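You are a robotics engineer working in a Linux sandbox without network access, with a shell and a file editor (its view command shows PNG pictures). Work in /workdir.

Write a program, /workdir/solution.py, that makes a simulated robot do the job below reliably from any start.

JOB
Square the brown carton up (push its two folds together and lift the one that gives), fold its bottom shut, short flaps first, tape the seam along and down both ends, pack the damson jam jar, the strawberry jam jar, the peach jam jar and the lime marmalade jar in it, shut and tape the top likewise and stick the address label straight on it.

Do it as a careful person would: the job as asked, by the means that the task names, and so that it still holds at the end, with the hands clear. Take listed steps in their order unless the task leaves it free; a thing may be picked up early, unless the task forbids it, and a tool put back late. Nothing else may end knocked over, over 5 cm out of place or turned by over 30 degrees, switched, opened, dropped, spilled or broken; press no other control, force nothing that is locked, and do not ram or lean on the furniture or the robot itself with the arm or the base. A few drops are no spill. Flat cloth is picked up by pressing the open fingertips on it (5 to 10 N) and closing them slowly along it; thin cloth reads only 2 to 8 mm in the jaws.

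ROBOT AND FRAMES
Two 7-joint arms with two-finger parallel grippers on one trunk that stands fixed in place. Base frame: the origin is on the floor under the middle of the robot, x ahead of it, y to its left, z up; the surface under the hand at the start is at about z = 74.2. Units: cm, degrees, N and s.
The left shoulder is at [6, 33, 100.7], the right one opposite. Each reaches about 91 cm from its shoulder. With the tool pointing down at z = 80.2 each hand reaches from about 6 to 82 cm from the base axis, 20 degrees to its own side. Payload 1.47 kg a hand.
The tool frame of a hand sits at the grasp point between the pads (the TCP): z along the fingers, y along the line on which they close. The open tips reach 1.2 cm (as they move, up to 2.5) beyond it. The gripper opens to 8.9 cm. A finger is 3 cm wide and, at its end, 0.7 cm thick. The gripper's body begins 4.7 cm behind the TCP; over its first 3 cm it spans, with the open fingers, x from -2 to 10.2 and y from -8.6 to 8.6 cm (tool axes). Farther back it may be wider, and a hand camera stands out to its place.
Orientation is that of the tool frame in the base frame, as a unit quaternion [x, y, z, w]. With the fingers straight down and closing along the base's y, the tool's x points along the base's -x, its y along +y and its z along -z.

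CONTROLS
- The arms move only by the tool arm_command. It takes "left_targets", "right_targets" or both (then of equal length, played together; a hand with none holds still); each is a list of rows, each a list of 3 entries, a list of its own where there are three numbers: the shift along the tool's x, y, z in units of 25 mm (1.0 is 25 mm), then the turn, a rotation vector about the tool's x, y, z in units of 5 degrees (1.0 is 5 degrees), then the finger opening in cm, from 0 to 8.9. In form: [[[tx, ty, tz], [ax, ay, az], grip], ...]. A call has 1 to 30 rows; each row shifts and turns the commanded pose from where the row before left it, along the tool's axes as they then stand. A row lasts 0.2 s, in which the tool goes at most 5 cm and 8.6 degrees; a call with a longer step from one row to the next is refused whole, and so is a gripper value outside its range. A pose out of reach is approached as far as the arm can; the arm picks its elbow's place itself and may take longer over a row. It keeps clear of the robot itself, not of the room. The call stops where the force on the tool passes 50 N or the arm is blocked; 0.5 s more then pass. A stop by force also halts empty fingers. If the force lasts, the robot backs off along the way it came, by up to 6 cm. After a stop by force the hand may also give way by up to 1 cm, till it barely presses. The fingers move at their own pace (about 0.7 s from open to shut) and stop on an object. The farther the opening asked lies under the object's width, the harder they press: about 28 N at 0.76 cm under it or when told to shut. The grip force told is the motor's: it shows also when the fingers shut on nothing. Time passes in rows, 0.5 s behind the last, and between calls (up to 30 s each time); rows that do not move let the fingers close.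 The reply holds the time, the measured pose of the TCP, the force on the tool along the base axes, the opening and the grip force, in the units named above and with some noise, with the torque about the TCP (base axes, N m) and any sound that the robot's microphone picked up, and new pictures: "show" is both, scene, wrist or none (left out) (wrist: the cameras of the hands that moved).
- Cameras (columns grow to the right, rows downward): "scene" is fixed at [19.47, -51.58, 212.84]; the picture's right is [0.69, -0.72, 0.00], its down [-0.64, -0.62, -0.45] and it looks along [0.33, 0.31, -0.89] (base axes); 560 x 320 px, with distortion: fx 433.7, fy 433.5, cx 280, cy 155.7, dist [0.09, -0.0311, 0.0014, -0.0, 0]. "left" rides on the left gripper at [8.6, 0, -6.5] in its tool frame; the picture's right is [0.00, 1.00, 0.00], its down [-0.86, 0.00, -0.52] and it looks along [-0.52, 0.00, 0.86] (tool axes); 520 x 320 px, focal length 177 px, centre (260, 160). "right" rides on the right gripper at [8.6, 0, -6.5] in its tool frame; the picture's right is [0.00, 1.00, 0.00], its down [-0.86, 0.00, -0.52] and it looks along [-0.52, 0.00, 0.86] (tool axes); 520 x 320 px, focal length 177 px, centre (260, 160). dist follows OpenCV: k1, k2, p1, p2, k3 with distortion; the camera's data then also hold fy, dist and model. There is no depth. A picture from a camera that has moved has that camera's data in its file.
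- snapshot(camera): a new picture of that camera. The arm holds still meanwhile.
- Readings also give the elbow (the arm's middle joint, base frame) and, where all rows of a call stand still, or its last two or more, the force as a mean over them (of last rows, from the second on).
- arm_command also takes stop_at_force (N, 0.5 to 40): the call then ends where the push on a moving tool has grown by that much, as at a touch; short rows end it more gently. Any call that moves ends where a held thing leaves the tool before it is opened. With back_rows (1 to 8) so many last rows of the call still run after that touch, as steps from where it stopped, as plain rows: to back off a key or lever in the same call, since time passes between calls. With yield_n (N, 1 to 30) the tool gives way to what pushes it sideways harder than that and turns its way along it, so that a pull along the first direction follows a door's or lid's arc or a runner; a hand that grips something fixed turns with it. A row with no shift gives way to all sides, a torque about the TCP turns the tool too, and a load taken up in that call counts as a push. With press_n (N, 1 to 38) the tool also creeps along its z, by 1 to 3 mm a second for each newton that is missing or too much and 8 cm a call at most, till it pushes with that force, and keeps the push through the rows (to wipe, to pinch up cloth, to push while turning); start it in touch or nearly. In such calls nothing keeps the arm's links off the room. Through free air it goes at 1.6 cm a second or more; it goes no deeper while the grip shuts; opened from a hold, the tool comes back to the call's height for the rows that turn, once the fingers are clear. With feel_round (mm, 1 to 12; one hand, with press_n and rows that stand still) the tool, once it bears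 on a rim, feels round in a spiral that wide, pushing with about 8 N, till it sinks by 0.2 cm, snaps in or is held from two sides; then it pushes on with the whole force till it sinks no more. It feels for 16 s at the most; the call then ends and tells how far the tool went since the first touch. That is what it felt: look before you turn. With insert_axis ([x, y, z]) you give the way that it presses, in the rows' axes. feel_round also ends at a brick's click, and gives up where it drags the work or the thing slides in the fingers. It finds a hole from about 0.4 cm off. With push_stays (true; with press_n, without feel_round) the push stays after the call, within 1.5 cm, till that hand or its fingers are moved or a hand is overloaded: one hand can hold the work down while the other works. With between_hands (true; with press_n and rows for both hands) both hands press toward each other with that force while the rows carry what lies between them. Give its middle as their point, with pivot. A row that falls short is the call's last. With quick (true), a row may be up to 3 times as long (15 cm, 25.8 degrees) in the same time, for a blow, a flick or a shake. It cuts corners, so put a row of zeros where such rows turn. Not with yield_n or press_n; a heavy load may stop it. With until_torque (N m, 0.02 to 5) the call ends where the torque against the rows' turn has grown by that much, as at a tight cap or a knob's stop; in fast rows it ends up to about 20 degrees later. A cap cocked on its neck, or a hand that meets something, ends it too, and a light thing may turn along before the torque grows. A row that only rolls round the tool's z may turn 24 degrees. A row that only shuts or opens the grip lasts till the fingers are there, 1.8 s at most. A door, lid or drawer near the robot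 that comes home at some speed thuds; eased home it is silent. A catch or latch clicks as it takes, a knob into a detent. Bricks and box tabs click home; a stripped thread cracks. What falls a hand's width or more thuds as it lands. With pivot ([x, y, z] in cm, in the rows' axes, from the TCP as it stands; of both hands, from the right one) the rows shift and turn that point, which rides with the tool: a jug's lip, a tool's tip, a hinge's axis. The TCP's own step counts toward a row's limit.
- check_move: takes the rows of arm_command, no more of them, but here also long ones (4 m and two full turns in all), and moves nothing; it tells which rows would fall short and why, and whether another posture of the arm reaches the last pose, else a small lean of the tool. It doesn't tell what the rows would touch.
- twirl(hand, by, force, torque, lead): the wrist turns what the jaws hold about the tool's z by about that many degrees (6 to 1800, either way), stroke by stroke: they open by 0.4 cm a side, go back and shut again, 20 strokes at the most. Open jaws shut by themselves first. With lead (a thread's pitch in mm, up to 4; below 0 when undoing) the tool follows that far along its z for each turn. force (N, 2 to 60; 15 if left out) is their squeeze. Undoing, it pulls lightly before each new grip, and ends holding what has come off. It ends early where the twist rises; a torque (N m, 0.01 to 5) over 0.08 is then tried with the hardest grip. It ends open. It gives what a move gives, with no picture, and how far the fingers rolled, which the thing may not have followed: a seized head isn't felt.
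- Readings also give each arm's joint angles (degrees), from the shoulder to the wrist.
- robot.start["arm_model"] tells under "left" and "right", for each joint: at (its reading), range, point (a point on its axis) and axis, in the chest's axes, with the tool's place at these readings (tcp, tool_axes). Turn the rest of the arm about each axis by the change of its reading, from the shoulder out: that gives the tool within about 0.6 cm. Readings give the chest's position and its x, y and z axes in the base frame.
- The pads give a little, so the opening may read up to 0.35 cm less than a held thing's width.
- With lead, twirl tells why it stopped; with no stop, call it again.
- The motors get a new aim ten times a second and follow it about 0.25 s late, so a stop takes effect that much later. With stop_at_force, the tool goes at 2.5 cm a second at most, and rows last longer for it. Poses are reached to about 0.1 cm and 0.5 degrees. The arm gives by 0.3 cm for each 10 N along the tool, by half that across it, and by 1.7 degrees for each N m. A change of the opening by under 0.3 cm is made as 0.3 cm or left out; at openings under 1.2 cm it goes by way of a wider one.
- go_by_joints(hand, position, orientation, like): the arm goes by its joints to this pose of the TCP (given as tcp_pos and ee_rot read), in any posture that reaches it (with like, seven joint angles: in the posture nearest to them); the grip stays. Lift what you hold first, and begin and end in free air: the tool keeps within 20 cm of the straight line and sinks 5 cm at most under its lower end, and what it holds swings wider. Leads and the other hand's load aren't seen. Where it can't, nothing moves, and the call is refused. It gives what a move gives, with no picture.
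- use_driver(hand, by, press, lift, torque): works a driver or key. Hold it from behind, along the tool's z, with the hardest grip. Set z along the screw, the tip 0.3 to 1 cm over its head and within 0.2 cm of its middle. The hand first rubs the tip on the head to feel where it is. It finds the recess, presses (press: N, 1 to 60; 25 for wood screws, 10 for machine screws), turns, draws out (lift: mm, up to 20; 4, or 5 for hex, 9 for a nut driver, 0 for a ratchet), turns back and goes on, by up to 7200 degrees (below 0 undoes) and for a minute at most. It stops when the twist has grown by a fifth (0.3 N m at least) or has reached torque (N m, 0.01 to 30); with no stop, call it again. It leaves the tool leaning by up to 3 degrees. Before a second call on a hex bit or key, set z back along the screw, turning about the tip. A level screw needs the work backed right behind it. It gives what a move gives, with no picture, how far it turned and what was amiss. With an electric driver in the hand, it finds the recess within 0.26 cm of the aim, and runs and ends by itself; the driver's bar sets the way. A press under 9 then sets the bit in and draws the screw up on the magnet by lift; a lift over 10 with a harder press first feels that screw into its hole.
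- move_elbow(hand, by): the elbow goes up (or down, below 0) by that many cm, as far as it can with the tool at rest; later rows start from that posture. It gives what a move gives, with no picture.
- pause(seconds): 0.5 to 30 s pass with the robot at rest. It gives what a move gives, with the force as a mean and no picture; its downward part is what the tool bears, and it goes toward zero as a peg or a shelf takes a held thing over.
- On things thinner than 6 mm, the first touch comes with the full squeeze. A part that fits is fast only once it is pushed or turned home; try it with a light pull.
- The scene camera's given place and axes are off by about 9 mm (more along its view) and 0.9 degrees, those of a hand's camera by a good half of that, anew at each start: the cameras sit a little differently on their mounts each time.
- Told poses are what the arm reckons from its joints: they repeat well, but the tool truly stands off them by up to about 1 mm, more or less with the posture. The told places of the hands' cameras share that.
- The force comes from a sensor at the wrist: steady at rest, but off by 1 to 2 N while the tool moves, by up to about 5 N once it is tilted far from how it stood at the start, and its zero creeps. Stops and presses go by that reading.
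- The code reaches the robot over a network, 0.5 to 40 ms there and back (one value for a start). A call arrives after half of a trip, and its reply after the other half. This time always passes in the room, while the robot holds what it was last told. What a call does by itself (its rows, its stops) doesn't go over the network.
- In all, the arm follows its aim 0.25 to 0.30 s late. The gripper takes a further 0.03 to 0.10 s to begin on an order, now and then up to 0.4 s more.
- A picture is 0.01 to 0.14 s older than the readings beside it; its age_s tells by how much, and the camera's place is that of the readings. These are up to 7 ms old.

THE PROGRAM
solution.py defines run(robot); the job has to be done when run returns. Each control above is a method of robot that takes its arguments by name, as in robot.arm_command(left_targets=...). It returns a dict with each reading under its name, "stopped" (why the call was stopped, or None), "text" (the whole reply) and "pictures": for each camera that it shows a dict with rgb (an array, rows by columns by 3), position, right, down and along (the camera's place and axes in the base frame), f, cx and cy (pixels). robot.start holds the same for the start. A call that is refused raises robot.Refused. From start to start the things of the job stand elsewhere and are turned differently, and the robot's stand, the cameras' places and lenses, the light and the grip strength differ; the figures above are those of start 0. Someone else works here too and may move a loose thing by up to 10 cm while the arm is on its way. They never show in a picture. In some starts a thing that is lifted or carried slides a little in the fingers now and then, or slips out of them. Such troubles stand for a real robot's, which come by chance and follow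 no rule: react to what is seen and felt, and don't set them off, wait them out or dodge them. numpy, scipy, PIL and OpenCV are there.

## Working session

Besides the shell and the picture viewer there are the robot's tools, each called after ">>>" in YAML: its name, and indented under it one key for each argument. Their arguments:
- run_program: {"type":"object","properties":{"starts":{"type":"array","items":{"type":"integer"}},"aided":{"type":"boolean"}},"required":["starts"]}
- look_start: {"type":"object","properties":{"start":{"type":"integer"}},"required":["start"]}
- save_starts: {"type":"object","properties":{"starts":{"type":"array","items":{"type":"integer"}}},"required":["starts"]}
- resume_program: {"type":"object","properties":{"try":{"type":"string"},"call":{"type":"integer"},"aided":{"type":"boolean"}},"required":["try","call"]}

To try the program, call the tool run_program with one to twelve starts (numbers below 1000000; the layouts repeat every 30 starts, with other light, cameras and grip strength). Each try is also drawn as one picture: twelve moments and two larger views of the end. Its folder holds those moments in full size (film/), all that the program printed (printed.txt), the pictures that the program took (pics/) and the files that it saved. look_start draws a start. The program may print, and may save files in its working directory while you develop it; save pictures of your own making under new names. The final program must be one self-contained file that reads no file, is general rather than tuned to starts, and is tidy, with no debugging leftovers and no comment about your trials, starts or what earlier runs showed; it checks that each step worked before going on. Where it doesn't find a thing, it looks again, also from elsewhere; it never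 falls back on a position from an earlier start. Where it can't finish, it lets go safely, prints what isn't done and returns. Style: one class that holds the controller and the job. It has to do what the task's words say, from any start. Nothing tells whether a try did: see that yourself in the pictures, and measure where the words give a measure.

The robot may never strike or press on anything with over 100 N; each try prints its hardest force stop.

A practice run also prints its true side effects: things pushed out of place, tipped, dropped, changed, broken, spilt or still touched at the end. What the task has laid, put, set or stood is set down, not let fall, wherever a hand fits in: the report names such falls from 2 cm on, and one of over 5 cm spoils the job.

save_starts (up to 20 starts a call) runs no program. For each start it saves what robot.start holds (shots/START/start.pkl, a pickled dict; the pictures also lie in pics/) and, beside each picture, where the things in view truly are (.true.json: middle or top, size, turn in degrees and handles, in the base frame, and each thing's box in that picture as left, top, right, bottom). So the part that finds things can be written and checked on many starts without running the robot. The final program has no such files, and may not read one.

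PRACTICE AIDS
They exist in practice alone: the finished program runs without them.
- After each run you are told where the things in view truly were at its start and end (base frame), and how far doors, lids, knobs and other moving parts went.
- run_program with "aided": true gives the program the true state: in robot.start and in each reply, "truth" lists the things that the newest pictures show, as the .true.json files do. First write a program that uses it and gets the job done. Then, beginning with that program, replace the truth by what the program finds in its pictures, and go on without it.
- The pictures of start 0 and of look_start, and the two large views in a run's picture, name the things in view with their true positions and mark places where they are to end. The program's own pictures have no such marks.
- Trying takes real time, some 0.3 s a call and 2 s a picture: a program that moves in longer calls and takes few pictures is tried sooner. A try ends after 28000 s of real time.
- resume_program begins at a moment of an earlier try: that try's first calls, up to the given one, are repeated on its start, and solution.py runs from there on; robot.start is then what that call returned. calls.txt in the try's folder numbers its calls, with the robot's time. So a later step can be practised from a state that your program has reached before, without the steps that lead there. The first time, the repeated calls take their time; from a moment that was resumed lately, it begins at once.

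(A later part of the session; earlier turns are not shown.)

```bash
cd /workdir && cat dev/p3_box.py
```

```text
    # ---------------------------------------------------------------- places

    def at(self, s, t, h):
        return self.middle + s * self.u + t * self.v + h * Z

    def set_carton(self, place, u, state):
        self.middle = np.array([place[0], place[1], MAT_TOP + MIDDLE_HEIGHT[state]])
        self.u, self.v, self.stance = u, np.cross(Z, u), state
        self.possible_stances.add(state)

    def room_for(self, pose, touching):
        """How far a hand at this pose stays from the things on the table, but for the one that it is to touch."""
        def gap(middle, half, yaw=0):
            beyond = abs((points - middle) @ turned(Z, yaw)) - half
            return (np.linalg.norm(np.maximum(beyond, 0), axis=1) + np.minimum(beyond.max(1), 0)).min()

        points = pose[0] + hand_outline(pose[2]) @ pose[1].T
        gaps = {'leaflets': gap(self.mat + [33, 0, 10], [15, 80, 10]),
                'carton': gap(self.at(0, 0, 3.3), [10.4, 7.4 - FLAP * sin(self.leans[1].min()), 8.3], bearing(self.u))}
        if self.gun:
            gaps['tape gun'] = gap(self.gun[0], [15.3, 6.3, 2.9], self.gun[1])
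        if self.label:
            gaps['feeder'] = gap(self.label[0] + 2.6 * heading(self.label[1]) - 4 * Z, [5.9, 6, 4.2], self.label[1])
            gaps['label'] = gap(self.label[0] + 0.8 * Z, LABEL_HALF_SIZE + [0.5, 0.5, 1.4], self.label[1])
        for name, place in self.jars.items():
            apart = np.linalg.norm((points - place)[:, :2], axis=1) - JAR_RADIUS
            gaps[name] = np.maximum(apart, points[:, 2] - place[2] - JAR_HEIGHT / 2).min()
        return min(size for name, size in gaps.items() if name != touching)

    def best_on_mat(self, merit):
        return max((self.mat + [x, y, 0] for x in range(-8, 5) for y in range(-5, 8)), key=merit)

    def turning_place(self):
        """Where both hands have reach and room at the carton's ends all through a turn."""
        def merit(place):
            poses = [item for roll, height in ((ROLL, 8.9), (ROLL + 90, 7.4))
                     for item in self.clamping(place + height * Z, -Y, roll, 12).items()]
            spare = [min(reach_left_over(hand, pose) - 1.5, self.room_for(pose, 'carton'), 2) for hand, pose in poses]
            return min(spare) + 0.1 * sum(spare) - 0.03 * (place[0] - 57) ** 2 - 0.004 * (place[1] - self.mat[1]) ** 2

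        return self.best_on_mat(merit)

    def working_place(self):
        """Place and direction of the carton that suit the left hand's hold and the right hand's pass with the gun."""
        def merit(place):
            left, right = (np.linalg.norm((place - SHOULDER[hand])[:2]) for hand in HANDS)
            jars = min((np.linalg.norm((place - jar)[:2]) for jar in self.jars.values()), default=30)
            return -(max(0, left - 77) ** 2 + 0.3 * max(0, 74 - left) ** 2 + 2 * (right - 57) ** 2 + 2 * max(0, 25 - jars) ** 2
                     + 0.05 * (place[1] - self.mat[1]) ** 2 + 30 * (place[0] < self.mat[0] - 7))

        place = self.best_on_mat(merit)
        return place, heading(bearing(place - SHOULDER['right']) - 54.5)

    # ---------------------------------------------------------------- squaring up and turning

    def lay_out(self):
        """Slide the flat carton, under two fingertips, to where both hands can get at its folds."""
        goal = np.array([np.clip(57, self.mat[0] - 7, self.mat[0] - 1), self.mat[1] - 3.7, self.middle[2]])
        for _ in range(4):
            if np.linalg.norm(self.middle - goal) < 1.3 and abs(bearing(self.v)) < 3:
                return
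            touch = by_tips(self.at(0, 0, 0), leaning(X, 0, self.v), 7)
            self.move(right=[moved(touch, 12 * Z), moved(touch, 2 * Z)])
            self.move(right=moved(touch, -Z), stop_at_force=4)
            self.move(right=(np.r_[goal[:2], self.pose('right')[0][2]], DOWN), step=1, turn=3, press_n=6)
            self.shift('right', 6 * Z)
            self.mark('dragged')
            self.set_carton(goal, -Y, 'flat')
            self.find_carton()
        self.need(np.linalg.norm(self.middle - goal) < 3, 'the flat carton would not slide into place')

    def square_up(self):
        """Push the folds together, lift the right one, and fold the walls over till they stay square."""
        u, v = self.u, self.v

        back = np.interp(np.linalg.norm((self.middle - SHOULDER['left'])[:2]), [76, 90], [0, 25])

        def left_axes(tilt):
            return turned(u, back * np.interp(tilt, [8, 40], [1, 0.6])) @ leaning(-u, tilt, v)

        def squeeze(force, rows, lift=0.0):
            self.move(left=(None,), right=(self.pose('right')[0] + lift * Z,), rows=rows, press_n=force,
                      between_hands=True)
            return np.linalg.norm(self.tips('left') - self.tips('right'))

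        start = {hand: by_tips(self.at(-SIDE[hand] * (FLAT_HALF_LENGTH + 1.7), 0, 0.9), axes)
                 for hand, axes in (('left', left_axes(8)), ('right', leaning(-u, 3, v)))}
        self.move(**{hand: [moved(pose, 14 * Z), pose] for hand, pose in start.items()})
        for hand in HANDS:
            self.shift(hand, -3 * Z, stop_at_force=3)
            self.need(self.tips(hand)[2] - 1.5 * abs(start[hand][1][2, 0]) < MAT_TOP + 0.6, 'a hand came down on the flat carton')
            self.shift(hand, 0.1 * Z)
        self.mark('floor')
        squeeze(12, 8)
        flat = squeeze(12, 4, lift=1)
        self.mark('flat')
        squeeze(22, 5)
        for force, lift in ((22, 3), (28, 0), (33, 0), (38, 0), (38, 1)):
            gave = squeeze(force, 8, lift) < flat - 0.3
            self.mark('lifted')
            if gave:
                break
        self.need(gave, 'no fold of the carton gave')
        self.possible_stances.add('lying')
        squeeze(7, 8)
        self.mark('eased')
        stop = self.tips('left')
        hinge = stop + (2 * HALF_LENGTH + 0.9) * u
        hinge[2] = MAT_TOP + CARD
        first = np.degrees(np.arcsin((self.tips('right')[2] + 0.75 - hinge[2]) / (2 * HALF_WIDTH)))

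        def slide(angle):
            return u * np.interp(angle, [25, 70], [0, 7])

        def on_fold(angle, off=0.0):
            axes = leaning(u, np.interp(angle, [20, 60, 85, 135], [-3, 10, 5, -30]), v)
            fold = hinge + slide(angle) + (2 * HALF_WIDTH + off) * (cos(angle) * u + sin(angle) * Z)
            return by_tips(fold + 0.95 * axes[:, 1] + np.interp(angle, [20, 50], [0.75, 1.4]) * axes[:, 2], axes)

        angles = np.linspace(first, 86, 13)[1:]
        self.move(left=[by_tips(stop + slide(a), left_axes(np.interp(a, [35, 85], [8, 40]))) for a in angles],
                  right=[on_fold(a) for a in angles])
        self.mark('arc')
        self.move(left=[(self.pose('left')[0] - 3 * u + 14 * Z,), (self.pose('left')[0] - 14 * u + 24 * Z,)])
        self.move(right=[on_fold(a) for a in np.linspace(90, 131, 11)], on=True)
        self.mark('over')
        self.call('pause', seconds=8)
        way = [on_fold(*step) for step in ((126, 0.6), (122, 1), (118, 1.4), (114, 1.8), (110, 2.4), (106, 3.2))]
        self.move(right=way + [moved(way[-1], 3 * u + 10 * Z)], on=True)
        self.mark('released')
        self.set_carton(hinge + slide(90) - (HALF_LENGTH + 1.5) * u, u, 'lying')
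        self.find_carton()
        self.need(self.stance == 'lying', 'the carton sprang back flat')

    @staticmethod
    def clamping(point, u, roll, gap):
        """Both hands' shut fingers on the carton's ends, `gap` from a point between them and rolled about u."""
        v = np.cross(Z, u)
        out, poses = cos(roll) * Z + sin(roll) * v, {}
        for hand in HANDS:
            axes = tool_axes(SIDE[hand] * cos(40) * u - sin(40) * out, cos(roll) * v - sin(roll) * Z)
            pad = 0.7 * axes[:, 1] * np.sign(axes[:, 1] @ out)
            poses[hand] = by_tips(point - SIDE[hand] * gap * u - pad, axes)
        return poses

    def turn_carton(self, hold, state, carry):
        """Take the carton between the hands and turn it a quarter, its near side going up.

        `hold` is the (t, h) of the points on its ends, and `carry` how high they are carried.
        """
        def both(poses, **options):
            return self.move(**{hand: [pose[hand] for pose in poses] for hand in HANDS}, **options)

        clamp, point, u, half = self.clamping, self.at(0, *hold), self.u, HALF_LENGTH + CARD
        for hand, pose in clamp(point + 28 * Z, u, ROLL, half + 8).items():
            self.go(hand, pose, ELBOW_WIDE[hand])
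        both([clamp(point + 9 * Z, u, ROLL, half + 3)])
        self.need(both([clamp(point, u, ROLL, half + 2)], stop_at_force=10), 'a hand came down on the carton')
        both([clamp(point, u, ROLL, half + 0.3)], step=0.6)
        self.move(left=(None,), right=(None,), rows=8, press_n=10, between_hands=True)
        self.mark('clamped')
        slack = [self.pose(hand)[0] - pose[0] for hand, pose in clamp(point, u, ROLL, half).items()]
        point, half = point + (slack[0] + slack[1]) / 2, half + (slack[1] - slack[0]) @ u / 2
        self.set_carton(self.turning_place(), -Y, state)
        end = self.at(0, hold[1], -hold[0])
        way = [clamp(np.r_[(point + (end - point) * f)[:2], MAT_TOP + carry], unit(u + (self.u - u) * f), 90 * f + ROLL, half)
               for f in np.linspace(0, 1, 13)]
        both(way, step=2, press_n=10, between_hands=True)
        self.mark('turned')
        self.need(np.linalg.norm(self.tips('left') - self.tips('right')) > 2 * half - 2, 'the carton slipped out of the hands')
        both([clamp(end + 0.3 * Z, self.u, ROLL + 90, half)], step=2, press_n=10, between_hands=True)
        both([clamp(end - 0.4 * Z, self.u, ROLL + 90, half)], step=0.3)
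        self.mark('down')
        both([clamp(end, self.u, ROLL + 90, half + 1.6)], step=0.8)
        both([clamp(end + 16 * Z - 5 * X, self.u, 0, half + 4)])
        for hand in HANDS:
            self.rest(hand)

    def swivel(self):
        """Drag the open carton by its near long flap to the working place."""
        place, u = self.working_place()
        start, first = self.middle, self.u
        if np.linalg.norm((place - start)[:2]) < 2.5 and first @ u > cos(4):
            return

        def on_flap(f, back, opening):
            along, lean = unit(first + (u - first) * f), self.free_flaps()[1]
            across = np.cross(Z, along)
            flap = cos(lean) * Z + sin(lean) * across
            hinge = np.r_[(start + (place - start) * f)[:2], start[2] + LONG_HINGE] - (HALF_WIDTH + CARD / 2) * across
            return by_tips(hinge + (3 + back) * flap, tool_axes(-flap, along))[:2] + (opening,)

        self.move(right=[on_flap(0, 9, 4), on_flap(0, 0, 4)])
        self.need(0.2 < self.grip('right', 0) < 0.7, 'the right hand missed the near flap')
        self.mark('pinched')
        self.move(right=[on_flap(f, 0, 0) for f in np.linspace(0, 1, 9)], step=1.5, turn=5)
        self.grip('right', 4)
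        self.move(right=on_flap(1, 9, 4))
        self.set_carton(place, u, self.stance)
        self.find_carton()

    def swivel_shut(self, place, direction):
        """Drag the shut carton to a place and a direction, the hands pressing on opposite corners of its lid."""
        def on_lid(hand, f, height):
            u = unit(self.u + (direction - self.u) * f)
            middle, v = self.middle + (place - self.middle) * [f, f, 0], np.cross(Z, u)
            axes = leaning(-u, 40, v) if hand == 'left' else leaning(-v, 25, v)
            return by_tips(middle - SIDE[hand] * (8.2 * u + 4.6 * v) + (LID + height) * Z, axes)

        for far, askew in ((3, 8), (4, 15), (6, 20)):
            if np.linalg.norm((place - self.middle)[:2]) < far and self.u @ direction > cos(askew):
                return
            self.move(**{hand: [on_lid(hand, 0, 12), on_lid(hand, 0, 1.6)] for hand in HANDS}, hold=2)
            height = {}
            for hand in HANDS:
                self.need(self.bear(hand, -6 * Z, self.force(hand)), 'a hand missed the lid of the carton')
                height[hand] = self.aim[hand][0][2] - on_lid(hand, 0, 0)[0][2]
            self.mark('on lid')
            self.move(**{hand: [on_lid(hand, f, height[hand]) for f in np.linspace(0, 1, 9)] for hand in HANDS},
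                      step=1.2, turn=4, on=True)
            self.mark('swivelled')
            self.move(**{hand: on_lid(hand, 1, 10) for hand in HANDS})
            self.rest('left')
            self.set_carton(place, direction, self.stance)
            self.find_carton()

    # ---------------------------------------------------------------- flaps

    def free_flaps(self):
        return self.leans[self.free_end(self.stance)]

    @staticmethod
    def against_flap(hinge, out, axes, angle, radius):
        """Shut fingers on a flap that stands `angle` from upright, to fold it away from the side `out`."""
        along, face = cos(angle) * Z - sin(angle) * out, cos(angle) * out + sin(angle) * Z
        flat = np.degrees(np.arctan2(-axes[2, 2], -axes[:, 2] @ out))
        radius = min(5.6, radius + 1.5 * (1 - cos(angle - flat)) * np.sign(flat - angle))
        return by_tips(hinge + radius * along + face * (CARD + 1.5 * abs(face @ axes[:, 0]) + 0.7 * abs(face @ axes[:, 1])),
                       axes)

    def pinching_flap(self, angle, opening, back=0.0, s=-7, slant=60):
        """The left hand on the far long flap, which leans in by an angle; the fingers slant toward its right end."""
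        along, face = cos(angle) * Z - sin(angle) * self.v, cos(angle) * self.v + sin(angle) * Z
        axes = tool_axes(sin(slant) * self.u - cos(slant) * along, along)
        tips = self.at(s, HALF_WIDTH, LONG_HINGE) + CARD / 2 * face + 4.9 * along
        return by_tips(tips - back * axes[:, 2], axes)[:2] + (opening,)

    def pinch_far_flap(self, pose):
        self.move(left=pose, step=2)
        self.need(0.2 < self.grip('left', 0) < 0.7, 'the left hand missed the far flap')
        self.mark('pinched')

    def fold_short_flaps(self, over):
        """Fold both short flaps in at once, and so far that they stay low when let go."""
        u = self.u
        back = np.interp(np.linalg.norm((self.middle - SHOULDER['right'])[:2]), [55, 61, 66], [5, 16, 24])
        axes = {'left': leaning(-u, 40, u), 'right': leaning(-self.v, back, u)}

        def way(hand, angles):
            hinge = self.at(-SIDE[hand] * HALF_LENGTH, 5 * sin(back) * (hand == 'right'), SHORT_HINGE)
            return [self.against_flap(hinge, -SIDE[hand] * u, axes[hand], angle, 4.6) for angle in angles]

        self.move(**{hand: [moved(way(hand, [-18])[0], 5.5 * Z)] + way(hand, [-18]) for hand in HANDS})
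        self.mark('short ready')
        self.move(**{hand: way(hand, np.linspace(0, over, 9)) for hand in HANDS}, step=1.2)
        self.mark('short over')
        self.call('pause', seconds=20)
        self.move(**{hand: way(hand, over - np.arange(15, 61, 15)) for hand in HANDS}, step=1.5, on=True)
        self.move(left=(self.pose('left')[0] + 10 * Z - 10 * u + 8 * self.v,), right=(self.pose('right')[0] + 10 * Z,))
        self.free_flaps()[0] = 55
        self.mark('short released')

    def fold_long_flaps(self):
        """Fold the long flaps over the short ones; the right hand ends holding the near one down."""
        u, v, (near, far) = self.u, self.v, -self.free_flaps()[1:]

        def on_short_flaps(height, opening):
            return by_tips(self.at(0, -2.4, LONG_HINGE + height), leaning(u, 0, -v), opening)

        def on_near_flap(s, angle):
            return self.against_flap(self.at(s, -HALF_WIDTH, LONG_HINGE), -v, leaning(-v, 25, -v), angle, 4.9)

        ready = self.pinching_flap(-far, 4, back=4)
        self.go('left', self.raised('left', ready, 106), LEFT_POSTURE['pinching'])
        self.move(left=[moved(ready, 5 * Z), ready], right=[on_short_flaps(10, 8.9), on_short_flaps(4.5, 8.9)])
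        self.move(right=[on_short_flaps(3, 8.9), on_short_flaps(1.5, 8.2), on_short_flaps(-0.4, 7.6)], step=1)
        self.mark('shorts held')
        self.pinch_far_flap(self.pinching_flap(-far, 4))
        if not self.move(left=[self.pinching_flap(angle, 0) for angle in np.linspace(-far, 56, 9)[1:]], turn=5, stop_at_force=13):
            self.move(left=self.pinching_flap(-far, 0), turn=5)
            self.need(False, 'the far flap would not fold')
        self.mark('far flap')
        self.move(right=on_short_flaps(2, 7.6), step=1)
        ready = on_near_flap(-2, -20 - near)
        self.move(right=[on_short_flaps(10, 7.6), moved(ready, 9 * Z - 2.5 * v), moved(ready, -2.5 * v), ready])
        self.mark('near ready')
        self.move(right=[on_near_flap(-2, angle) for angle in np.arange(75, -near - 1, -15)[::-1]], step=1.2)
        self.mark('near flap')
        self.move(right=[on_near_flap(-2, angle) for angle in (60, 45, 25)]
                  + [on_near_flap(4.5, angle) for angle in (25, 45, 60, 75, 90, 96)], step=1.5, on=True)
        self.mark('near held')
        self.move(left=[self.pinching_flap(angle, 0) for angle in (48, 40, 30)], turn=5, on=True)
        self.grip('left', 2.5)
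        self.move(left=self.pinching_flap(30, 2.5, back=6), step=2)

    def hold_flaps_down(self):
        """Press both half shut long flaps flat with the left hand's two fingers, and keep them so."""
        def on_long_flaps(angle):
            axes = leaning(-self.u, 50, Z)
            t, h = HALF_WIDTH - 5.2 * sin(angle) + CARD * cos(angle), LONG_HINGE + 5.2 * cos(angle) + CARD * sin(angle)
            return by_tips(self.at(-6, 0, h) + 1.5 * axes[:, 0], axes, min(8.9, 2 * t))

        if np.linalg.norm(self.tips('left') - self.middle) > 30:
            self.go('left', moved(on_long_flaps(20), 12 * Z), LEFT_POSTURE['pressing'])
        self.move(left=[moved(on_long_flaps(20), 4 * Z), on_long_flaps(20)])
        free = self.force('left')
        self.mark('over')
        self.move(left=[on_long_flaps(angle) for angle in (30, 45, 60, 75, 90, 93)], step=0.6, hold=2)
        self.free_flaps()[:] = 90
        self.mark('hold')
        if self.tips('right')[2] < self.middle[2] + LID + 5:
            self.shift('right', 12 * Z - 10 * self.v)
        self.need(self.bear('left', -18 * Z, free), 'the left hand missed the long flaps')
        self.mark('shut')
        self.need(self.tips('left')[2] - self.middle[2] < LID + (1.05 if self.packed else 1.4), 'the long flaps do not lie flat')

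    def splay_long_flaps(self):
        """Bend both long flaps outward at once, to make room for the gripper."""
        def on_near_flap(angle):
            hinge = self.at(0, -HALF_WIDTH - CARD, LONG_HINGE)
            return self.against_flap(hinge, self.v, leaning(-self.v, 8, -self.v), angle, 4.9)

        def on_far_flap(angle, opening, back=0.0):
            return self.pinching_flap(-0.9 * angle, opening, back, s=-4, slant=50)

        def bend(angles, **options):
            self.move(left=[on_far_flap(angle, 0) for angle in angles], right=[on_near_flap(angle) for angle in angles],
                      step=1.3, turn=5, **options)

        first = -self.free_flaps()[2]
        self.move(left=[on_far_flap(first, 4, 12), on_far_flap(first, 4, 5)],
                  right=[moved(on_near_flap(-14), 6 * Z), on_near_flap(-14)])
        self.pinch_far_flap(on_far_flap(first, 4))
        bend(np.linspace(first, 70, 7), must=False)
        self.mark('splayed')
        self.call('pause', seconds=6)
        bend((55, 40, 25), on=True)
        self.leans[1, 1:] = -33, -28
        self.grip('left', 3)
        self.move(left=[on_far_flap(25, 3, 5), on_far_flap(25, 3, 14)],
                  right=[on_near_flap(5), moved(on_near_flap(5), 10 * Z)])
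        self.rest('left')
```

```bash
cd /workdir && cat dev/p4_tape.py dev/p5_jars.py
```

```text
    # ---------------------------------------------------------------- taping

    def holding_gun(self, s, h, tilt):
        """The right hand's pose with the roller at s along the seam, h above the lid, and the handle tilted ahead."""
        axes = tool_axes(self.v, sin(tilt) * self.u - cos(tilt) * Z) @ self.gun_axes.T
        return self.at(s, 0, LID + h) - axes @ self.roller, axes, 0.0

    def on_gun(self, lift, opening):
        middle, yaw = self.gun
        return middle + turned(Z, yaw) @ GUN_GRIP + lift * Z, turned(Z, yaw) @ DOWN @ turned(Y, GUN_LEAN), opening

    def over_gun(self):
        """The gun hanging nose down above its place."""
        return self.on_gun(22, 0)[0] - 2 * X, leaning(-X, 10, X), 0.0

    def take_gun(self):
        self.go('right', self.over_gun(), ELBOW_FOR_TAPING)
        for _ in range(4):
            self.move(right=self.on_gun(8, 6.5))
            before, self.gun = self.gun, self.fit_gun(self.view('right')) or self.gun
            if np.linalg.norm(self.gun[0] - before[0]) < 1.5:
                break
        self.move(right=self.on_gun(4.5, 6.5))
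        self.need(self.move(right=self.on_gun(0, 6.5), stop_at_force=12), 'the fingers came down on the tape gun')
        self.mark('at gun')
        self.need(1.7 < self.grip('right', 0) < 2.8, 'the fingers missed the handle of the tape gun')
        self.held, self.gun_home = ('right', 'tape gun'), self.gun_home or self.gun
        self.move(right=[self.on_gun(5, 0), self.over_gun()])
        self.mark('gun level')

    def gun_aside(self):
        return self.holding_gun(ROLLER_AT_WALL + 8, 12, 35)

    def set_elbow_for_pass(self):
        """Swing the right elbow to the middle of the places from which the pass ends with the joints well within range."""
        def ends_well(angles):
            elbow, forearm, bend, wrist = self.angles_after('right', angles, way)[3:]
            return elbow < 162 and 25 < forearm < 75 and bend > -80 and 80 < wrist < 150

        way = self.path({'right': [self.holding_gun(*station) for station in GUN_WAY]}, 3, 6, 1, False)['right']
        now = np.array(self.reading['right_joint angles'])
        good = list(filter(ends_well, (self.angles_after('right', now + [turn, 0, -turn, 0, turn, 0, 0], way[:1] * 3)
                                       for turn in range(-18, 61, 6))))
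        self.mark('elbow', now, [angles[2] for angles in good])
        with contextlib.suppress(Refusal):
            self.go_by_joints('right', way[0], good[len(good) // 2] if good else now)

    def bring_gun(self):
        """Get the gun, well held, to the carton's right end."""
        if self.held:
            self.put_gun_down()
        self.find_carton(beside_left=True)
        self.rest('right')
        self.find_gun()
        self.take_gun()
        self.need(self.find_gun_in_hand(), 'the tape gun hangs askew in the fingers')
        self.move(right=[self.gun_aside(), self.holding_gun(*GUN_WAY[0])], turn=6)
        self.set_elbow_for_pass()
        self.need(self.find_gun_in_hand(), 'the tape gun hangs askew in the fingers')

    def put_gun_down(self):
        self.gun = self.gun_home
        self.move(right=self.over_gun(), turn=6)
        self.move(right=[self.on_gun(7, 0), self.on_gun(2.5, 0)])
        self.held = None
        self.move(right=self.on_gun(0, 0), step=0.7, hold=2)
        self.mark('gun down')
        self.grip('right', 6.5)
        self.move(right=[self.on_gun(7, 6.5), self.over_gun()[:2]])
        self.rest('right')

    def put_gun_back(self):
        """Lay the gun where it was taken from, and see that it lies there."""
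        while self.gun_home:
            if self.held:
                self.put_gun_down()
            self.find_gun()
            if np.linalg.norm(self.gun[0] - self.gun_home[0]) < 2 and cos(self.gun[1] - self.gun_home[1]) > cos(12):
                self.gun_home = None
            else:
                self.take_gun()

    def roller_place(self):
        position, axes = self.pose('right')
        place = position + axes @ self.roller - self.at(0, 0, LID)
        return np.array([place @ self.u, place[2]])

    def roll_to(self, place, tilt, side, force, free):
        """Roll the gun to a place (s, h), pressed on card that faces at the angle `side` from u.

        Gives the card's push on the roller, along u and upward.
        """
        face = cos(side) * self.u + sin(side) * Z
        pose = self.holding_gun(*place, tilt)
        across = np.cross(self.v, pose[1] @ self.roller)
        give = ARM_GIVE * face + WRIST_GIVE * across * (across @ face)
        self.move(right=moved(pose, -force * give), step=0.5, turn=3, hold=1, on=True, must=False)
        push = self.force('right') - free
        self.mark('roll %.1f %.1f %d %d' % (*place, tilt, side) + ' f=%.1f,%.1f' % (push @ self.u, push[2]))
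        return np.array([push @ self.u, push[2]])

    def roll_along(self, side, stations, force, free):
        """Roll over a flat face of the carton through stations (s or h, tilt). Tells whether the roller bears on it."""
        face, asked = np.array([cos(side), sin(side)]), force
        for station, tilt in stations:
            for _ in range(4):
                place = np.where(abs(face) > 0.5, self.roller_place(), station)
                push = self.roll_to(place, tilt, side, asked, free) @ face
                if (place - self.roller_place()) @ face < 0.15:
                    asked = np.clip(asked + 0.6 * (force - push), force, 1.6 * force)
                if push > 0.65 * force:
                    break
        return push > 0.4 * force

    def roll_round(self, corner, first, tilts, free):
        """Roll round the edge where the roller's ways along two faces meet, from the face at the angle `first`.

        The push is light and the way widens when it grows, or the roller would lodge in the step under the lid.
        """
        centre, radius = corner - EDGE_RADIUS * np.sign(corner), EDGE_RADIUS
        for side, tilt in zip(np.linspace(first, first + 90, 6), np.linspace(*tilts, 6)):
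            for _ in range(5):
                push = np.linalg.norm(self.roll_to(centre + radius * heading(side)[:2], tilt, side, 3, free))
                if push < 6:
                    break
                radius += 0.2

    def anchor(self):
        """Move the left fingertips beside the gun's way, as near the carton's middle as they reach, and press the lid there."""
        u, v = self.u, self.v
        axes = tool_axes(0.73 * u - 0.46 * v - 0.5 * Z, v + 0.55 * Z)
        poses = [by_tips(self.at(s, 5.8, LID + 0.9), axes) for s in range(0, -7, -1)]
        pose = next((pose for pose in poses if reach_left_over('left', pose) > 7), poses[-1])
        way = [moved(pose, 3 * Z - 5 * u), moved(pose, 1.2 * Z)]
        if not self.move(left=[(self.pose('left')[0] + 2.5 * Z - 1.5 * u,)] + way, step=3, hold=2, on=True, must=False):
            self.shift('left', 12 * Z - 14 * u + 10 * v, must=False)
            self.go('left', moved(pose, 20 * Z - 16 * u + 10 * v), LEFT_POSTURE['anchoring'])
            self.move(left=way, step=3, hold=2, must=False)
        self.bear('left', -22 * Z, self.force('left'), travel=3)

    def tape_seam(self):
        """Roll the tape up the right end, along the seam and down the left end, and cut it there.

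        Once the tape sticks, the gun is tied to the carton, so the pass goes on to the cut whatever happens.
        """
        u, v, gun, wall = self.u, self.v, self.holding_gun, ROLLER_AT_WALL
        self.move(right=[gun(wall + 2, -6, 3), gun(wall + 1.3, -6, 3)], step=2, hold=2)
        free = self.force('right')
        self.need(self.roll_along(0, [(-6, 3)] * 2, 6, free), 'the roller does not bear on the carton')
        self.roll_along(0, [(h, 3) for h in (-4.5, -3, -1.5)], 6, free)
        middle = self.roller_place()[0] - wall
        self.roll_round(np.array([middle + wall, ROLLER_RADIUS + 0.2]), 0, (3, 18), free)
        self.roll_along(90, [(s, 18) for s in (9.3, 8, 6.3, 4.4, 2.5)], 9, free)
        self.mark('half way')
        self.anchor()
        self.mark('anchored')
        self.roll_along(90, [(middle + s, 24 - 2.8 * s) for s in (0, -2, -4, -6, -7.5, -8.8)], 8, free)
        self.roll_round(np.array([middle - wall, self.roller_place()[1]]), 90, (48, 54), free)
        self.roll_along(180, [(h, 54) for h in (-0.9, -2.4, -3.9, -5.4)], 6, free)
        self.mark('down near wall')
        self.sounds = ''
        for tilt in (54, 48, 44, 41, 38, 35):
            if 'snap' not in self.sounds:
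                self.roll_along(180, [(-6.8, tilt)], 5, free)
        self.mark('tilted')
        self.move(right=gun(middle - wall - 3, -6.8, 42), step=1, hold=2, on=True, must=False)
        self.mark('off wall')
        self.move(right=[gun(-wall - 3, 4, 42), gun(-wall, 12, 42)], step=2, must=False)
        self.mark('cut')
        self.move(left=[(self.pose('left')[0] + by,) for by in (4.5 * Z - 2 * u, 10 * Z - 9 * u + 8 * v)], on=True, must=False)
        self.shift('right', 4 * Z + 3 * X - 22 * Y, must=False)
        self.rest('left')
        self.go('right', self.gun_aside(), WRIST_ROLLED)

    def is_taped(self):
        """Look whether tape lies along the whole seam and down both ends."""
        if not self.shows_tape(self.find_carton(), [(s, LID) for s in range(-9, 10, 3)]):
            return False
        for hand, offset, down in (('right', 12 * self.u + 14 * Z - 6 * self.v, -self.v), ('left', 10 * Z - 16 * self.u, -self.u)):
            view = self.look(hand, self.at(-SIDE[hand] * HALF_LENGTH, 0, 3), offset, down)
            self.rest(hand)
            if not self.shows_tape(view, [(-SIDE[hand] * (HALF_LENGTH + CARD), LID - depth) for depth in (1, 2, 3)]):
                return False
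        return True


    # ---------------------------------------------------------------- jars

    def jar_grasp(self, hand, name, place, tilts):
        """The roomiest pose in reach from which a hand grips a jar by its top: (merit, pose); or None."""
        found, ahead = [], bearing(place - SHOULDER[hand])
        for tilt, turn in itertools.product(tilts, range(-90, 91, 15)):
            pose = place + (JAR_GRIP_HEIGHT - JAR_HEIGHT / 2) * Z, leaning(-heading(ahead + turn), tilt, heading(ahead + turn)), 7.2
            if min(reach_left_over(hand, pose), reach_left_over(hand, moved(pose, 12 * Z))) > 2.5:
                room = self.room_for(pose, name)
                failed = sum(np.trace(pose[1].T @ axes) > 2.8 for axes in self.failed_grasps)
                if room > -0.8:
                    found.append((min(room, 2.5) + 2 * min(room, 0.8) - abs(turn) / 100 - tilt / 60 - 1.5 * failed, pose))
        return max(found, key=lambda one: one[0], default=None)

    def search_table(self, names):
        """Look over the table from one place after another, till these jars' places are known. Gives those not found."""
        for hand, ahead, left, back in (('left', -6, 34, 8), ('left', 4, 40, 16), ('right', -6, 14, 8), ('left', -8, 26, 20),
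                                        ('right', -4, -22, 8)):
            if set(names) - set(self.jars):
                self.note_jars(self.look(hand, self.mat + [ahead, left, 0], [-back, 0, 38]))
                self.rest(hand)
        return [name for name in names if name not in self.jars]

    def find_jars(self, names):
        for name in self.search_table(names):
            raise Trouble(f'the {name} is not to be seen standing on the table')

    def sight_jar(self, hand, name):
        """Look where a jar is now, from where the hand is or else from nearby. Gives how far it is from where it was."""
        before = self.jars.pop(name)
        self.note_jars(self.view(hand))
        for offset in ([-15, 0, 26], [-8, 10, 33], [-8, -10, 33]):
            if name not in self.jars:
                self.rise(hand, 97)
                self.note_jars(self.look(hand, before, offset))
        self.need(name in self.jars, f'the {name} is not where it was')
        return self.jars[name] - before

    def take_jar(self, hand, name, tilts):
        """Grip a jar and lift it over the others. Tells whether it was within the hand's reach."""
        for _ in range(5):
            grasp = self.jar_grasp(hand, name, self.jars[name], tilts)
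            if grasp is None:
                return False
            pose, fingers = grasp[1], grasp[1][1][:, 2]
            self.rise(hand, 99)
            self.move(**{hand: [self.raised(hand, moved(pose, -10 * fingers), 99), moved(pose, -10 * fingers)]})
            off = self.sight_jar(hand, name)
            if np.linalg.norm(off) < 1.5:
                break
        pose, place = moved(pose, off), self.jars.pop(name)
        self.move(**{hand: [moved(pose, -10 * fingers), moved(pose, -4.5 * fingers)]})
        self.failed_grasps.append(pose[1])
        self.need(self.move(**{hand: pose}, stop_at_force=6), f'the fingers came down on the {name}')
        self.failed_grasps = []
        self.need(3.5 < self.grip(hand, 0) < 5.5, f'the fingers missed the {name}')
        self.mark('jar gripped')
        self.held, self.taken_at = (hand, name), pose
        self.lifted.add(name)
        if self.label and all(abs((place - self.label[0]) @ turned(Z, self.label[1]))[:2] < LABEL_HALF_SIZE[:2] + JAR_RADIUS):
            self.shift(hand, 0.3 * Z - 3.5 * heading(self.label[1]), step=1)
        self.shift(hand, 9.5 * Z, step=3)
        return True

    def set_jar_down(self, hand, pose, way_in):
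        """Lower the jar along a direction till it stands, let it go, and draw the hand out the same way."""
        landed = not self.move(**{hand: (pose[0] + 1.5 * way_in, pose[1])}, stop_at_force=4)
        self.mark('jar down')
        self.need(landed and self.pose(hand)[0][2] < pose[0][2] + 2.2, 'a jar did not get down to its place')
        self.held = None
        self.grip(hand, self.opening(hand) + 1.2)
        self.shift(hand, -9 * way_in, step=2)

    def hand_on(self, name, tilt):
        """Let the left hand stand its jar where the right one reaches it."""
        found, held_at = [], np.degrees(np.arccos(min(1, -self.aim['left'][1][2, 2])))
        for x, y in itertools.product(range(-12, 4, 3), range(13, 42, 3)):
            place = self.mat + [x, y, JAR_HEIGHT / 2]
            if all(np.linalg.norm(place - there) > 7.5 for there in self.jars.values()):
                put = self.jar_grasp('left', name, place, [held_at])
                take = put and self.jar_grasp('right', name, place, [tilt])
                if take:
                    found.append((min(put[0], take[0]) + 0.02 * x - 2 * (abs(y - MAT_HALF_SIZE[1]) < 2.6), put[1], place))
        self.need(found, f'there is no free place for the {name} that both hands reach')
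        _, pose, place = max(found, key=lambda one: one[0])
        self.move(left=(pose[0] + 9.5 * Z, pose[1]), step=3.5, turn=6)
        self.shift('left', -5 * Z)
        self.set_jar_down('left', pose, -Z)
        self.jars[name] = place
        self.rest('left')

    def pack_jar(self, name):
        """Stand a jar at a free place in the carton. The hand leans inward so that its links pass the short flap."""
        def room(slot):
            return min([6] + [np.linalg.norm(slot[:2] - other) for other in self.packed.values()])

        if name in self.packed:
            return
        s, t, tilt = max(np.array(JAR_SLOTS), key=room)
        if not self.held:
            self.find_jars([name])
            if not self.take_jar('right', name, [tilt]):
                self.rest('right')
                self.take_jar('left', name, (0, 20, 35, 48))
        if self.carries('left'):
            self.hand_on(name, tilt)
            self.take_jar('right', name, [tilt])
        self.jars.pop(name, None)
        self.need(self.held, f'the {name} is out of reach')
        lean = turned(self.v, -12 * np.sign(s))
        pose = self.at(s, t, JAR_GRIP_HEIGHT + 0.2 - SHORT_HINGE), lean @ leaning(-self.v, tilt, self.v)
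        way_in = -lean @ Z
        self.move(right=[self.raised('right', self.pose('right'), 99), (pose[0] - 19 * way_in, pose[1])], step=3.5, turn=6)
        self.mark('over carton')
        self.set_jar_down('right', pose, way_in)
        self.shift('right', 10 * Z)
        self.look_into_carton()
        if name not in self.packed:
            self.need(self.search_table([name]), f'the {name} still stands on the table')
            self.packed[name] = np.array([s, t])
```

```bash
cd /workdir && cat dev/p6_label.py dev/p7_run.py; cat dev/t.sh dev/r.sh dev/b.sh dev/kv.py dev/ed.py; cat dev/x1.py
```

```text
    # ---------------------------------------------------------------- the label

    @staticmethod
    def holding_label(tips, along, pitch, opening=0.0):
        """The left hand with one fingertip over the other, pointing along the label and pitched down."""
        return by_tips(tips, tool_axes(cos(pitch) * along - sin(pitch) * Z, np.cross(along, Z)))[:2] + (opening,)

    def find_label(self):
        place = self.label[0] if self.label else self.mat + [10, 31, 7]
        for offset in ([-6, 0, 22], [-6, 0, 22], [-10, 0, 38], [-10, 15, 38]):
            found = self.fit_label(self.look('left', place, offset), LABEL_HEIGHT)
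            if found and np.linalg.norm(found[0] - place) < 4:
                self.label = found
                return
            place = found[0] if found else place
        self.need(False, 'the address label is not to be seen on its feeder')

    def on_feeder(self, back, up, opening):
        along = heading(self.label[1])
        return self.holding_label(self.label[0] + (LABEL_GRIP - LABEL_HALF_SIZE[0] - back) * along + up * Z, along, 20, opening)

    def take_label(self):
        """Pinch the end of the label that stands out from the feeder, and peel it off."""
        self.rest('left')
        self.find_label()
        self.move(left=[self.on_feeder(7, 10, 3), self.on_feeder(3, 0.6, 3)])
        self.need(self.move(left=self.on_feeder(0, 0.5, 3), stop_at_force=5), 'the fingers ran into the label feeder')
        self.grip('left', 0)
        self.mark('label gripped')
        self.move(left=[self.on_feeder(back, up, 0) for back, up in ((-0.1, 1.2), (0, 2), (0.3, 3.5), (1, 5))], step=0.5)
        self.move(left=self.on_feeder(4, 14, 0), step=2)
        self.label_in_hand = True

    def find_label_in_hand(self):
        """Find the carton, and how far the label has slid in the left fingers: ahead, to the left, and round."""
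        fingers, camera = self.pose('left')[1][:, 2], self.pose('left')[1][:, 0]
        along = turned(camera, -LABEL_DROOP) @ fingers
        plane = np.column_stack([along, -camera, np.cross(camera, along)])
        stripe = self.tips('left') + (LABEL_STRIPE - LABEL_GRIP) * along
        view = self.find_carton(beside_left=True)
        for offset in (12 * self.u + 16 * Z, 16 * self.u - 4 * self.v + 12 * Z, None):
            for slide in self.stripes({**view, 'place': (view['place'] - stripe) @ plane, 'axes': plane.T @ view['axes']}, 0):
                self.mark('label in hand', slide)
                if np.linalg.norm(slide[:2]) < 3:
                    return slide * (abs(slide) > [1, 1, 3])
            if offset is not None:
                view = self.look('right', stripe, offset, -self.v)
        self.label_in_hand = False
        self.need(False, 'the label is not in the fingers')

    def dabbing(self, s, t, height):
        back = np.interp(np.linalg.norm((self.middle - SHOULDER['right'])[:2]), [60, 68], [0, 20])
        return by_tips(self.at(s, t, LID + height), leaning(-self.v, back, self.v))

    def dab(self, places):
        """Press the right fingertips on the lid at one place (s, t) after another, and keep them on the last.

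        Stroking would drag the carton over the mat.
        """
        self.move(right=[self.dabbing(*places[0], 3), self.dabbing(*places[0], 0.3)], hold=2)
        free = self.force('right')
        self.need(self.bear('right', -8 * Z, free), 'the right hand missed the lid')
        depth = (self.aim['right'][0] - self.dabbing(*places[0], 0)[0])[2]
        self.move(right=[self.dabbing(*place, depth + lift) for one, other in zip(places, places[1:])
                         for place, lift in ((one, 1.1), (other, 1.1), (other, 0), (other, 0))], rows=2, on=True)
        self.mark('dabbed')
        self.need((self.force('right') - free)[2] > 3, 'the right hand missed the lid')

    def lay_label(self):
        """Lay the label on the lid from its far end on, and let it go while the right hand holds it down."""
        self.move(left=self.holding_label(self.at(-16, 0, LID + 12), self.u, 48), step=3.5)
        ahead, left, turn = self.find_label_in_hand()
        along = turned(Z, -turn) @ self.u
        stripe = self.at(LABEL_STRIPE - LABEL_HALF_SIZE[0], 0, LID)
        free_length = 2 * LABEL_HALF_SIZE[0] - LABEL_GRIP + ahead
        far_end = stripe - left * np.cross(Z, along) + (2 * LABEL_HALF_SIZE[0] - LABEL_STRIPE + 0.2) * along

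        def laying(angle):
            return self.holding_label(far_end + (free_length - 0.15) * (sin(angle) * Z - cos(angle) * along), along, 48)

        self.move(right=self.dabbing(9, -3, 12))
        self.move(left=[moved(laying(59), 3.5 * Z), moved(laying(59), Z)], step=2.5)
        self.move(left=[laying(angle) for angle in (59, 48, 36, 24, 14, 8)], step=0.6)
        self.mark('laid')
        self.dab([(s, 0) for s in (4.9, 3.7, 2.5, 1.3)])
        self.grip('left', 1.5)
        self.label_in_hand, self.label_laid = False, True
        self.shift('left', 0.8 * Z - 3 * along, step=0.4)
        self.shift('left', 10 * Z - 6 * along)
        self.mark('let go')
        self.shift('right', 3 * Z, on=True)
        self.rest('left')

    def stick_label(self):
        if not self.label_laid:
            if not self.label_in_hand:
                self.take_label()
            self.lay_label()
        lane = np.linspace(5, -5, 9)
        self.dab([(s, 0) for s in lane[3:]] + [(s, 3) for s in lane[::-1]] + [(s, -3) for s in lane])
        self.shift('right', 10 * Z)
        self.grip('right', 8.9)
        found = self.fit_label(self.find_carton(), self.middle[2] + LID)
        self.need(found, 'the label is not to be seen on the carton')
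        self.mark('label on lid', np.array([self.u, self.v]) @ (found[0] - self.middle), (found[1] - bearing(self.u) + 90) % 180 - 90)
        self.need(abs(heading(found[1]) @ self.v) < sin(8), 'the label sits askew')

    # ---------------------------------------------------------------- the job

    def square_carton(self):
        self.find_carton()
        if self.stance == 'flat':
            self.lay_out()
            self.square_up()

    def stand_on_flaps(self):
        if self.stance == 'lying':
            self.turn_carton((0, 1.4), 'on flaps', 15.8)
            self.find_carton()
        self.need(self.stance == 'on flaps', 'the carton did not stay on its flaps')

    def shut_and_tape(self):
        """Fold the upper flaps, the short ones first, and tape their seam."""
        if self.free_flaps().min() > 70:
            if self.is_taped():
                return
            self.swivel_shut(*self.working_place())
        elif self.free_flaps()[1] < 15:
            self.swivel()
        if self.free_flaps()[0] < 30:
            self.fold_short_flaps(106 if self.packed else 118)
            self.find_carton(any_flaps=True)
            self.need(self.free_flaps()[0] > 30, 'the short flaps sprang back')
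        if self.free_flaps()[1:].min() < 30:
            self.fold_long_flaps()
        self.hold_flaps_down()
        self.attempt(self.bring_gun, hands=['right'])
        self.tape_seam()
        self.attempt(self.put_gun_back, hands=['right'])
        self.need(self.is_taped(), 'the tape does not lie along the seam and down both ends')

    def look_without_gun(self):
        """Look how the carton and its flaps stand. By its outline alone, a taped lid might pass for upright flaps."""
        was_shut = self.free_flaps().min() > 70
        self.put_gun_back()
        if self.shows_tape(self.find_carton(any_flaps=True), [(s, LID) for s in (-3, 0, 3)]) and was_shut:
            self.free_flaps()[:] = 90
            self.find_carton()

    def turn_over(self):
        if self.stance == 'on flaps':
            self.find_carton()
            self.swivel_shut(self.turning_place(), -Y)
            self.turn_carton((0, 0), 'lying', 15)
            self.find_carton()
        if self.stance == 'lying':
            self.turn_carton((-2.5, 1.5), 'upright', 14)
            self.find_carton()
        self.need(self.stance == 'upright', 'the carton did not turn over')

    def open_wide(self):
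        if self.free_flaps()[1:].max() > -18:
            self.swivel()
            self.splay_long_flaps()
        self.look_into_carton(any_flaps=True)

    def withdraw(self, hands):
        """Take hands up and away; one that carries nothing opens and goes to its resting place."""
        for hand in hands:
            carries = self.carries(hand) or (hand == 'left' and self.label_in_hand)
            if not carries and self.aim[hand][2] == 0 and 0.2 < self.opening(hand) < 6:
                self.grip(hand, self.opening(hand) + 2)
            self.rise(hand, 102)
            if not carries:
                self.grip(hand, 8.9)
                self.rest(hand)

    def attempt(self, step, look_again=None, hands=HANDS, tries=5):
        """Do a step; after trouble, draw back, look how things stand and try again."""
        for done in range(tries):
            try:
                if done:
                    self.withdraw(hands)
                    if look_again:
                        look_again()
                return step()
            except Trouble as trouble:
                self.mark('TROUBLE ' + str(trouble))
                if done == tries - 1:
                    raise

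    def steps(self):
        """The steps of the job: what each is called, how it is done, and how things are looked at before another try."""
        return [('looking the table over', self.survey, None), ('finding the jars', lambda: self.find_jars(JARS), None),
                ('squaring the carton up', self.square_carton, None),
                ('standing it bottom up', self.stand_on_flaps, self.find_carton),
                ('shutting and taping its bottom', self.shut_and_tape, self.look_without_gun),
                ('turning it over', self.turn_over, self.find_carton),
                ('opening it wide', self.open_wide, functools.partial(self.find_carton, any_flaps=True)),
                *((f'packing the {name}', functools.partial(self.pack_jar, name), self.look_into_carton) for name in JARS),
                ('shutting and taping its top', self.shut_and_tape, self.look_without_gun),
                ('sticking the label on', self.stick_label, self.find_carton)]

    def put_down(self):
        """Put back whatever the hands still carry."""
        if self.carries('right') == 'tape gun':
            self.put_gun_down()
        elif self.held:
            hand = self.held[0]
            self.rise(hand, 99)
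            self.move(**{hand: [self.raised(hand, self.taken_at[:2], 99), moved(self.taken_at[:2], 4.5 * Z)]})
            self.set_jar_down(hand, self.taken_at, -Z)
        if self.label_in_hand:
            self.rise('left', 99)
            self.move(left=[self.on_feeder(4, 14, 0), self.on_feeder(0, 0.7, 0), self.on_feeder(0, 0.7, 3), self.on_feeder(5, 1, 3)])
            self.label_in_hand = False

    def do_job(self):
        steps = self.steps()
        try:
            while steps:
                self.attempt(*steps[0][1:])
                self.mark('DONE ' + steps[0][0])
                steps.pop(0)
        except Trouble as trouble:
            print(f'Stopped because {trouble}. Not done: {", ".join(step[0] for step in steps)}.')
        for step in (self.put_down, lambda: self.withdraw(['left']), lambda: self.withdraw(['right'])):
            try:
                self.attempt(step, tries=2)
            except Trouble as trouble:
                print(f'The hands may not be clear, because {trouble}.')
#!/bin/bash
# troubles and milestones of the last n runs
cd /workdir; date; for R in $(ls -d runs/* | tail -${1:-1}); do echo "== $R $(grep -c DONE $R/log.txt) steps; $(tail -1 $R/calls.txt | cut -d' ' -f1-3)"; grep -E "TROUBLE|!!|label on lid" $R/log.txt | grep -v "row 1'\]" | sed -E 's/ L\[.*//; s/; the commanded pose is now the measured one//; s/out of reach, approached as far as the arm can//' | awk '{k=$0; gsub(/[-0-9.]+/,"",k); if (k!=p) print; else n++; p=k} END{if(n)print "  (+" n " alike)"}' | cut -c1-${2:-200} | head -${3:-12}; tail -1 $R/printed.txt | cut -c1-100; done
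#!/bin/bash
# r.sh try call xN.py : build for resume_program with the packer's state after that call
cd /workdir; python3 - "$1" "$2" > /tmp/state.py <<'P'
import pickle,sys,base64
f=open(f'/workdir/runs/{sys.argv[1]}/states.pkl','rb')
while True:
    n,d=pickle.load(f)
    if n==int(sys.argv[2]): break
print('STATE=%r'%base64.b64encode(pickle.dumps(d)))
P
dev/b.sh /tmp/state.py $3
#!/bin/bash
cd /workdir; cat dev/p[0-9]_*.py dev/truth.py "$@" > solution.py; python3 -m py_compile solution.py
# offline helpers for saved views
import glob,pickle,sys
exec(''.join(open(f).read() for f in sorted(glob.glob('/workdir/dev/p[0-9]_*.py'))))
from PIL import Image
np.set_printoptions(precision=2,suppress=True,linewidth=200)
import os,re
NEW_WHITE=True
WHITES=pickle.load(open('/workdir/dev/whites.pkl','rb')) if os.path.exists('/workdir/dev/whites.pkl') else {}
def kload(f):
    d=pickle.load(open(f,'rb'))
    if NEW_WHITE and not (d['white']==1).all(): d['white']=WHITES.get((int(re.search(r'start(\d+)',f).group(1)),d['hand']),d['white'])
    v=d['view']; v['rgb']=v['rgb'].astype(np.float32)/255; v['hsv']=cv2.cvtColor(v['rgb']*d['white'],cv2.COLOR_RGB2HSV); return v,d
def overlay(v,shapes=(),mask=None):
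    im=(v['rgb']*255).astype(np.uint8).copy()
    if mask is not None: im[mask]=(0.5*im[mask]+np.array([127,0,127])).astype(np.uint8)
    for sh in shapes:
        m=(drawn(v,sh)>0.5).astype(np.uint8); cs,_=cv2.findContours(m,cv2.RETR_LIST,cv2.CHAIN_APPROX_NONE); cv2.drawContours(im,cs,-1,(0,0,255),1)
    return im
def sheet(ims,cols,out='/workdir/v/a.png',scale=1):
    h=max(i.shape[0] for i in ims); w=max(i.shape[1] for i in ims); rows=-(-len(ims)//cols); S=np.zeros((rows*h,cols*w,3),np.uint8)
    for k,i in enumerate(ims): S[k//cols*h:k//cols*h+i.shape[0],k%cols*w:k%cols*w+i.shape[1]]=i
    if scale!=1: S=cv2.resize(S,None,fx=scale,fy=scale,interpolation=cv2.INTER_AREA if scale<1 else cv2.INTER_LINEAR)
    Image.fromarray(S).save(out)
class Off(CartonPacker):
    def __init__(s,d=None):
        if d: s.mat=d['mat']; s.middle,s.u,s.stance,s.leans=d['box']; s.v=np.cross(Z,s.u); s.jars={}; s.packed=[]; s.gun=d.get('gun')
    def mark(s,tag,*v): print('  ',tag,*[np.round(x,2) if x is not None and not isinstance(x,str) else x for x in v])
def sub(f,old,new):
    f='/workdir/dev/'+f; s=open(f).read(); assert s.count(old)==1,(f,s.count(old),old); open(f,'w').write(s.replace(old,new))
def between(f,first,last,new):
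    """replace from the text `first` up to (not including) the text `last` (None: end)"""
    f='/workdir/dev/'+f; s=open(f).read(); a=s.index(first); b=len(s) if last is None else s.index(last,a+1); open(f,'w').write(s[:a]+new+s[b:])
def run(robot):
    b=Dev(robot); b.peek=('released','down','short released','shut','cut','swivelled','splayed','jar down','laid','let go')
    b.do_job(); b.state()
```

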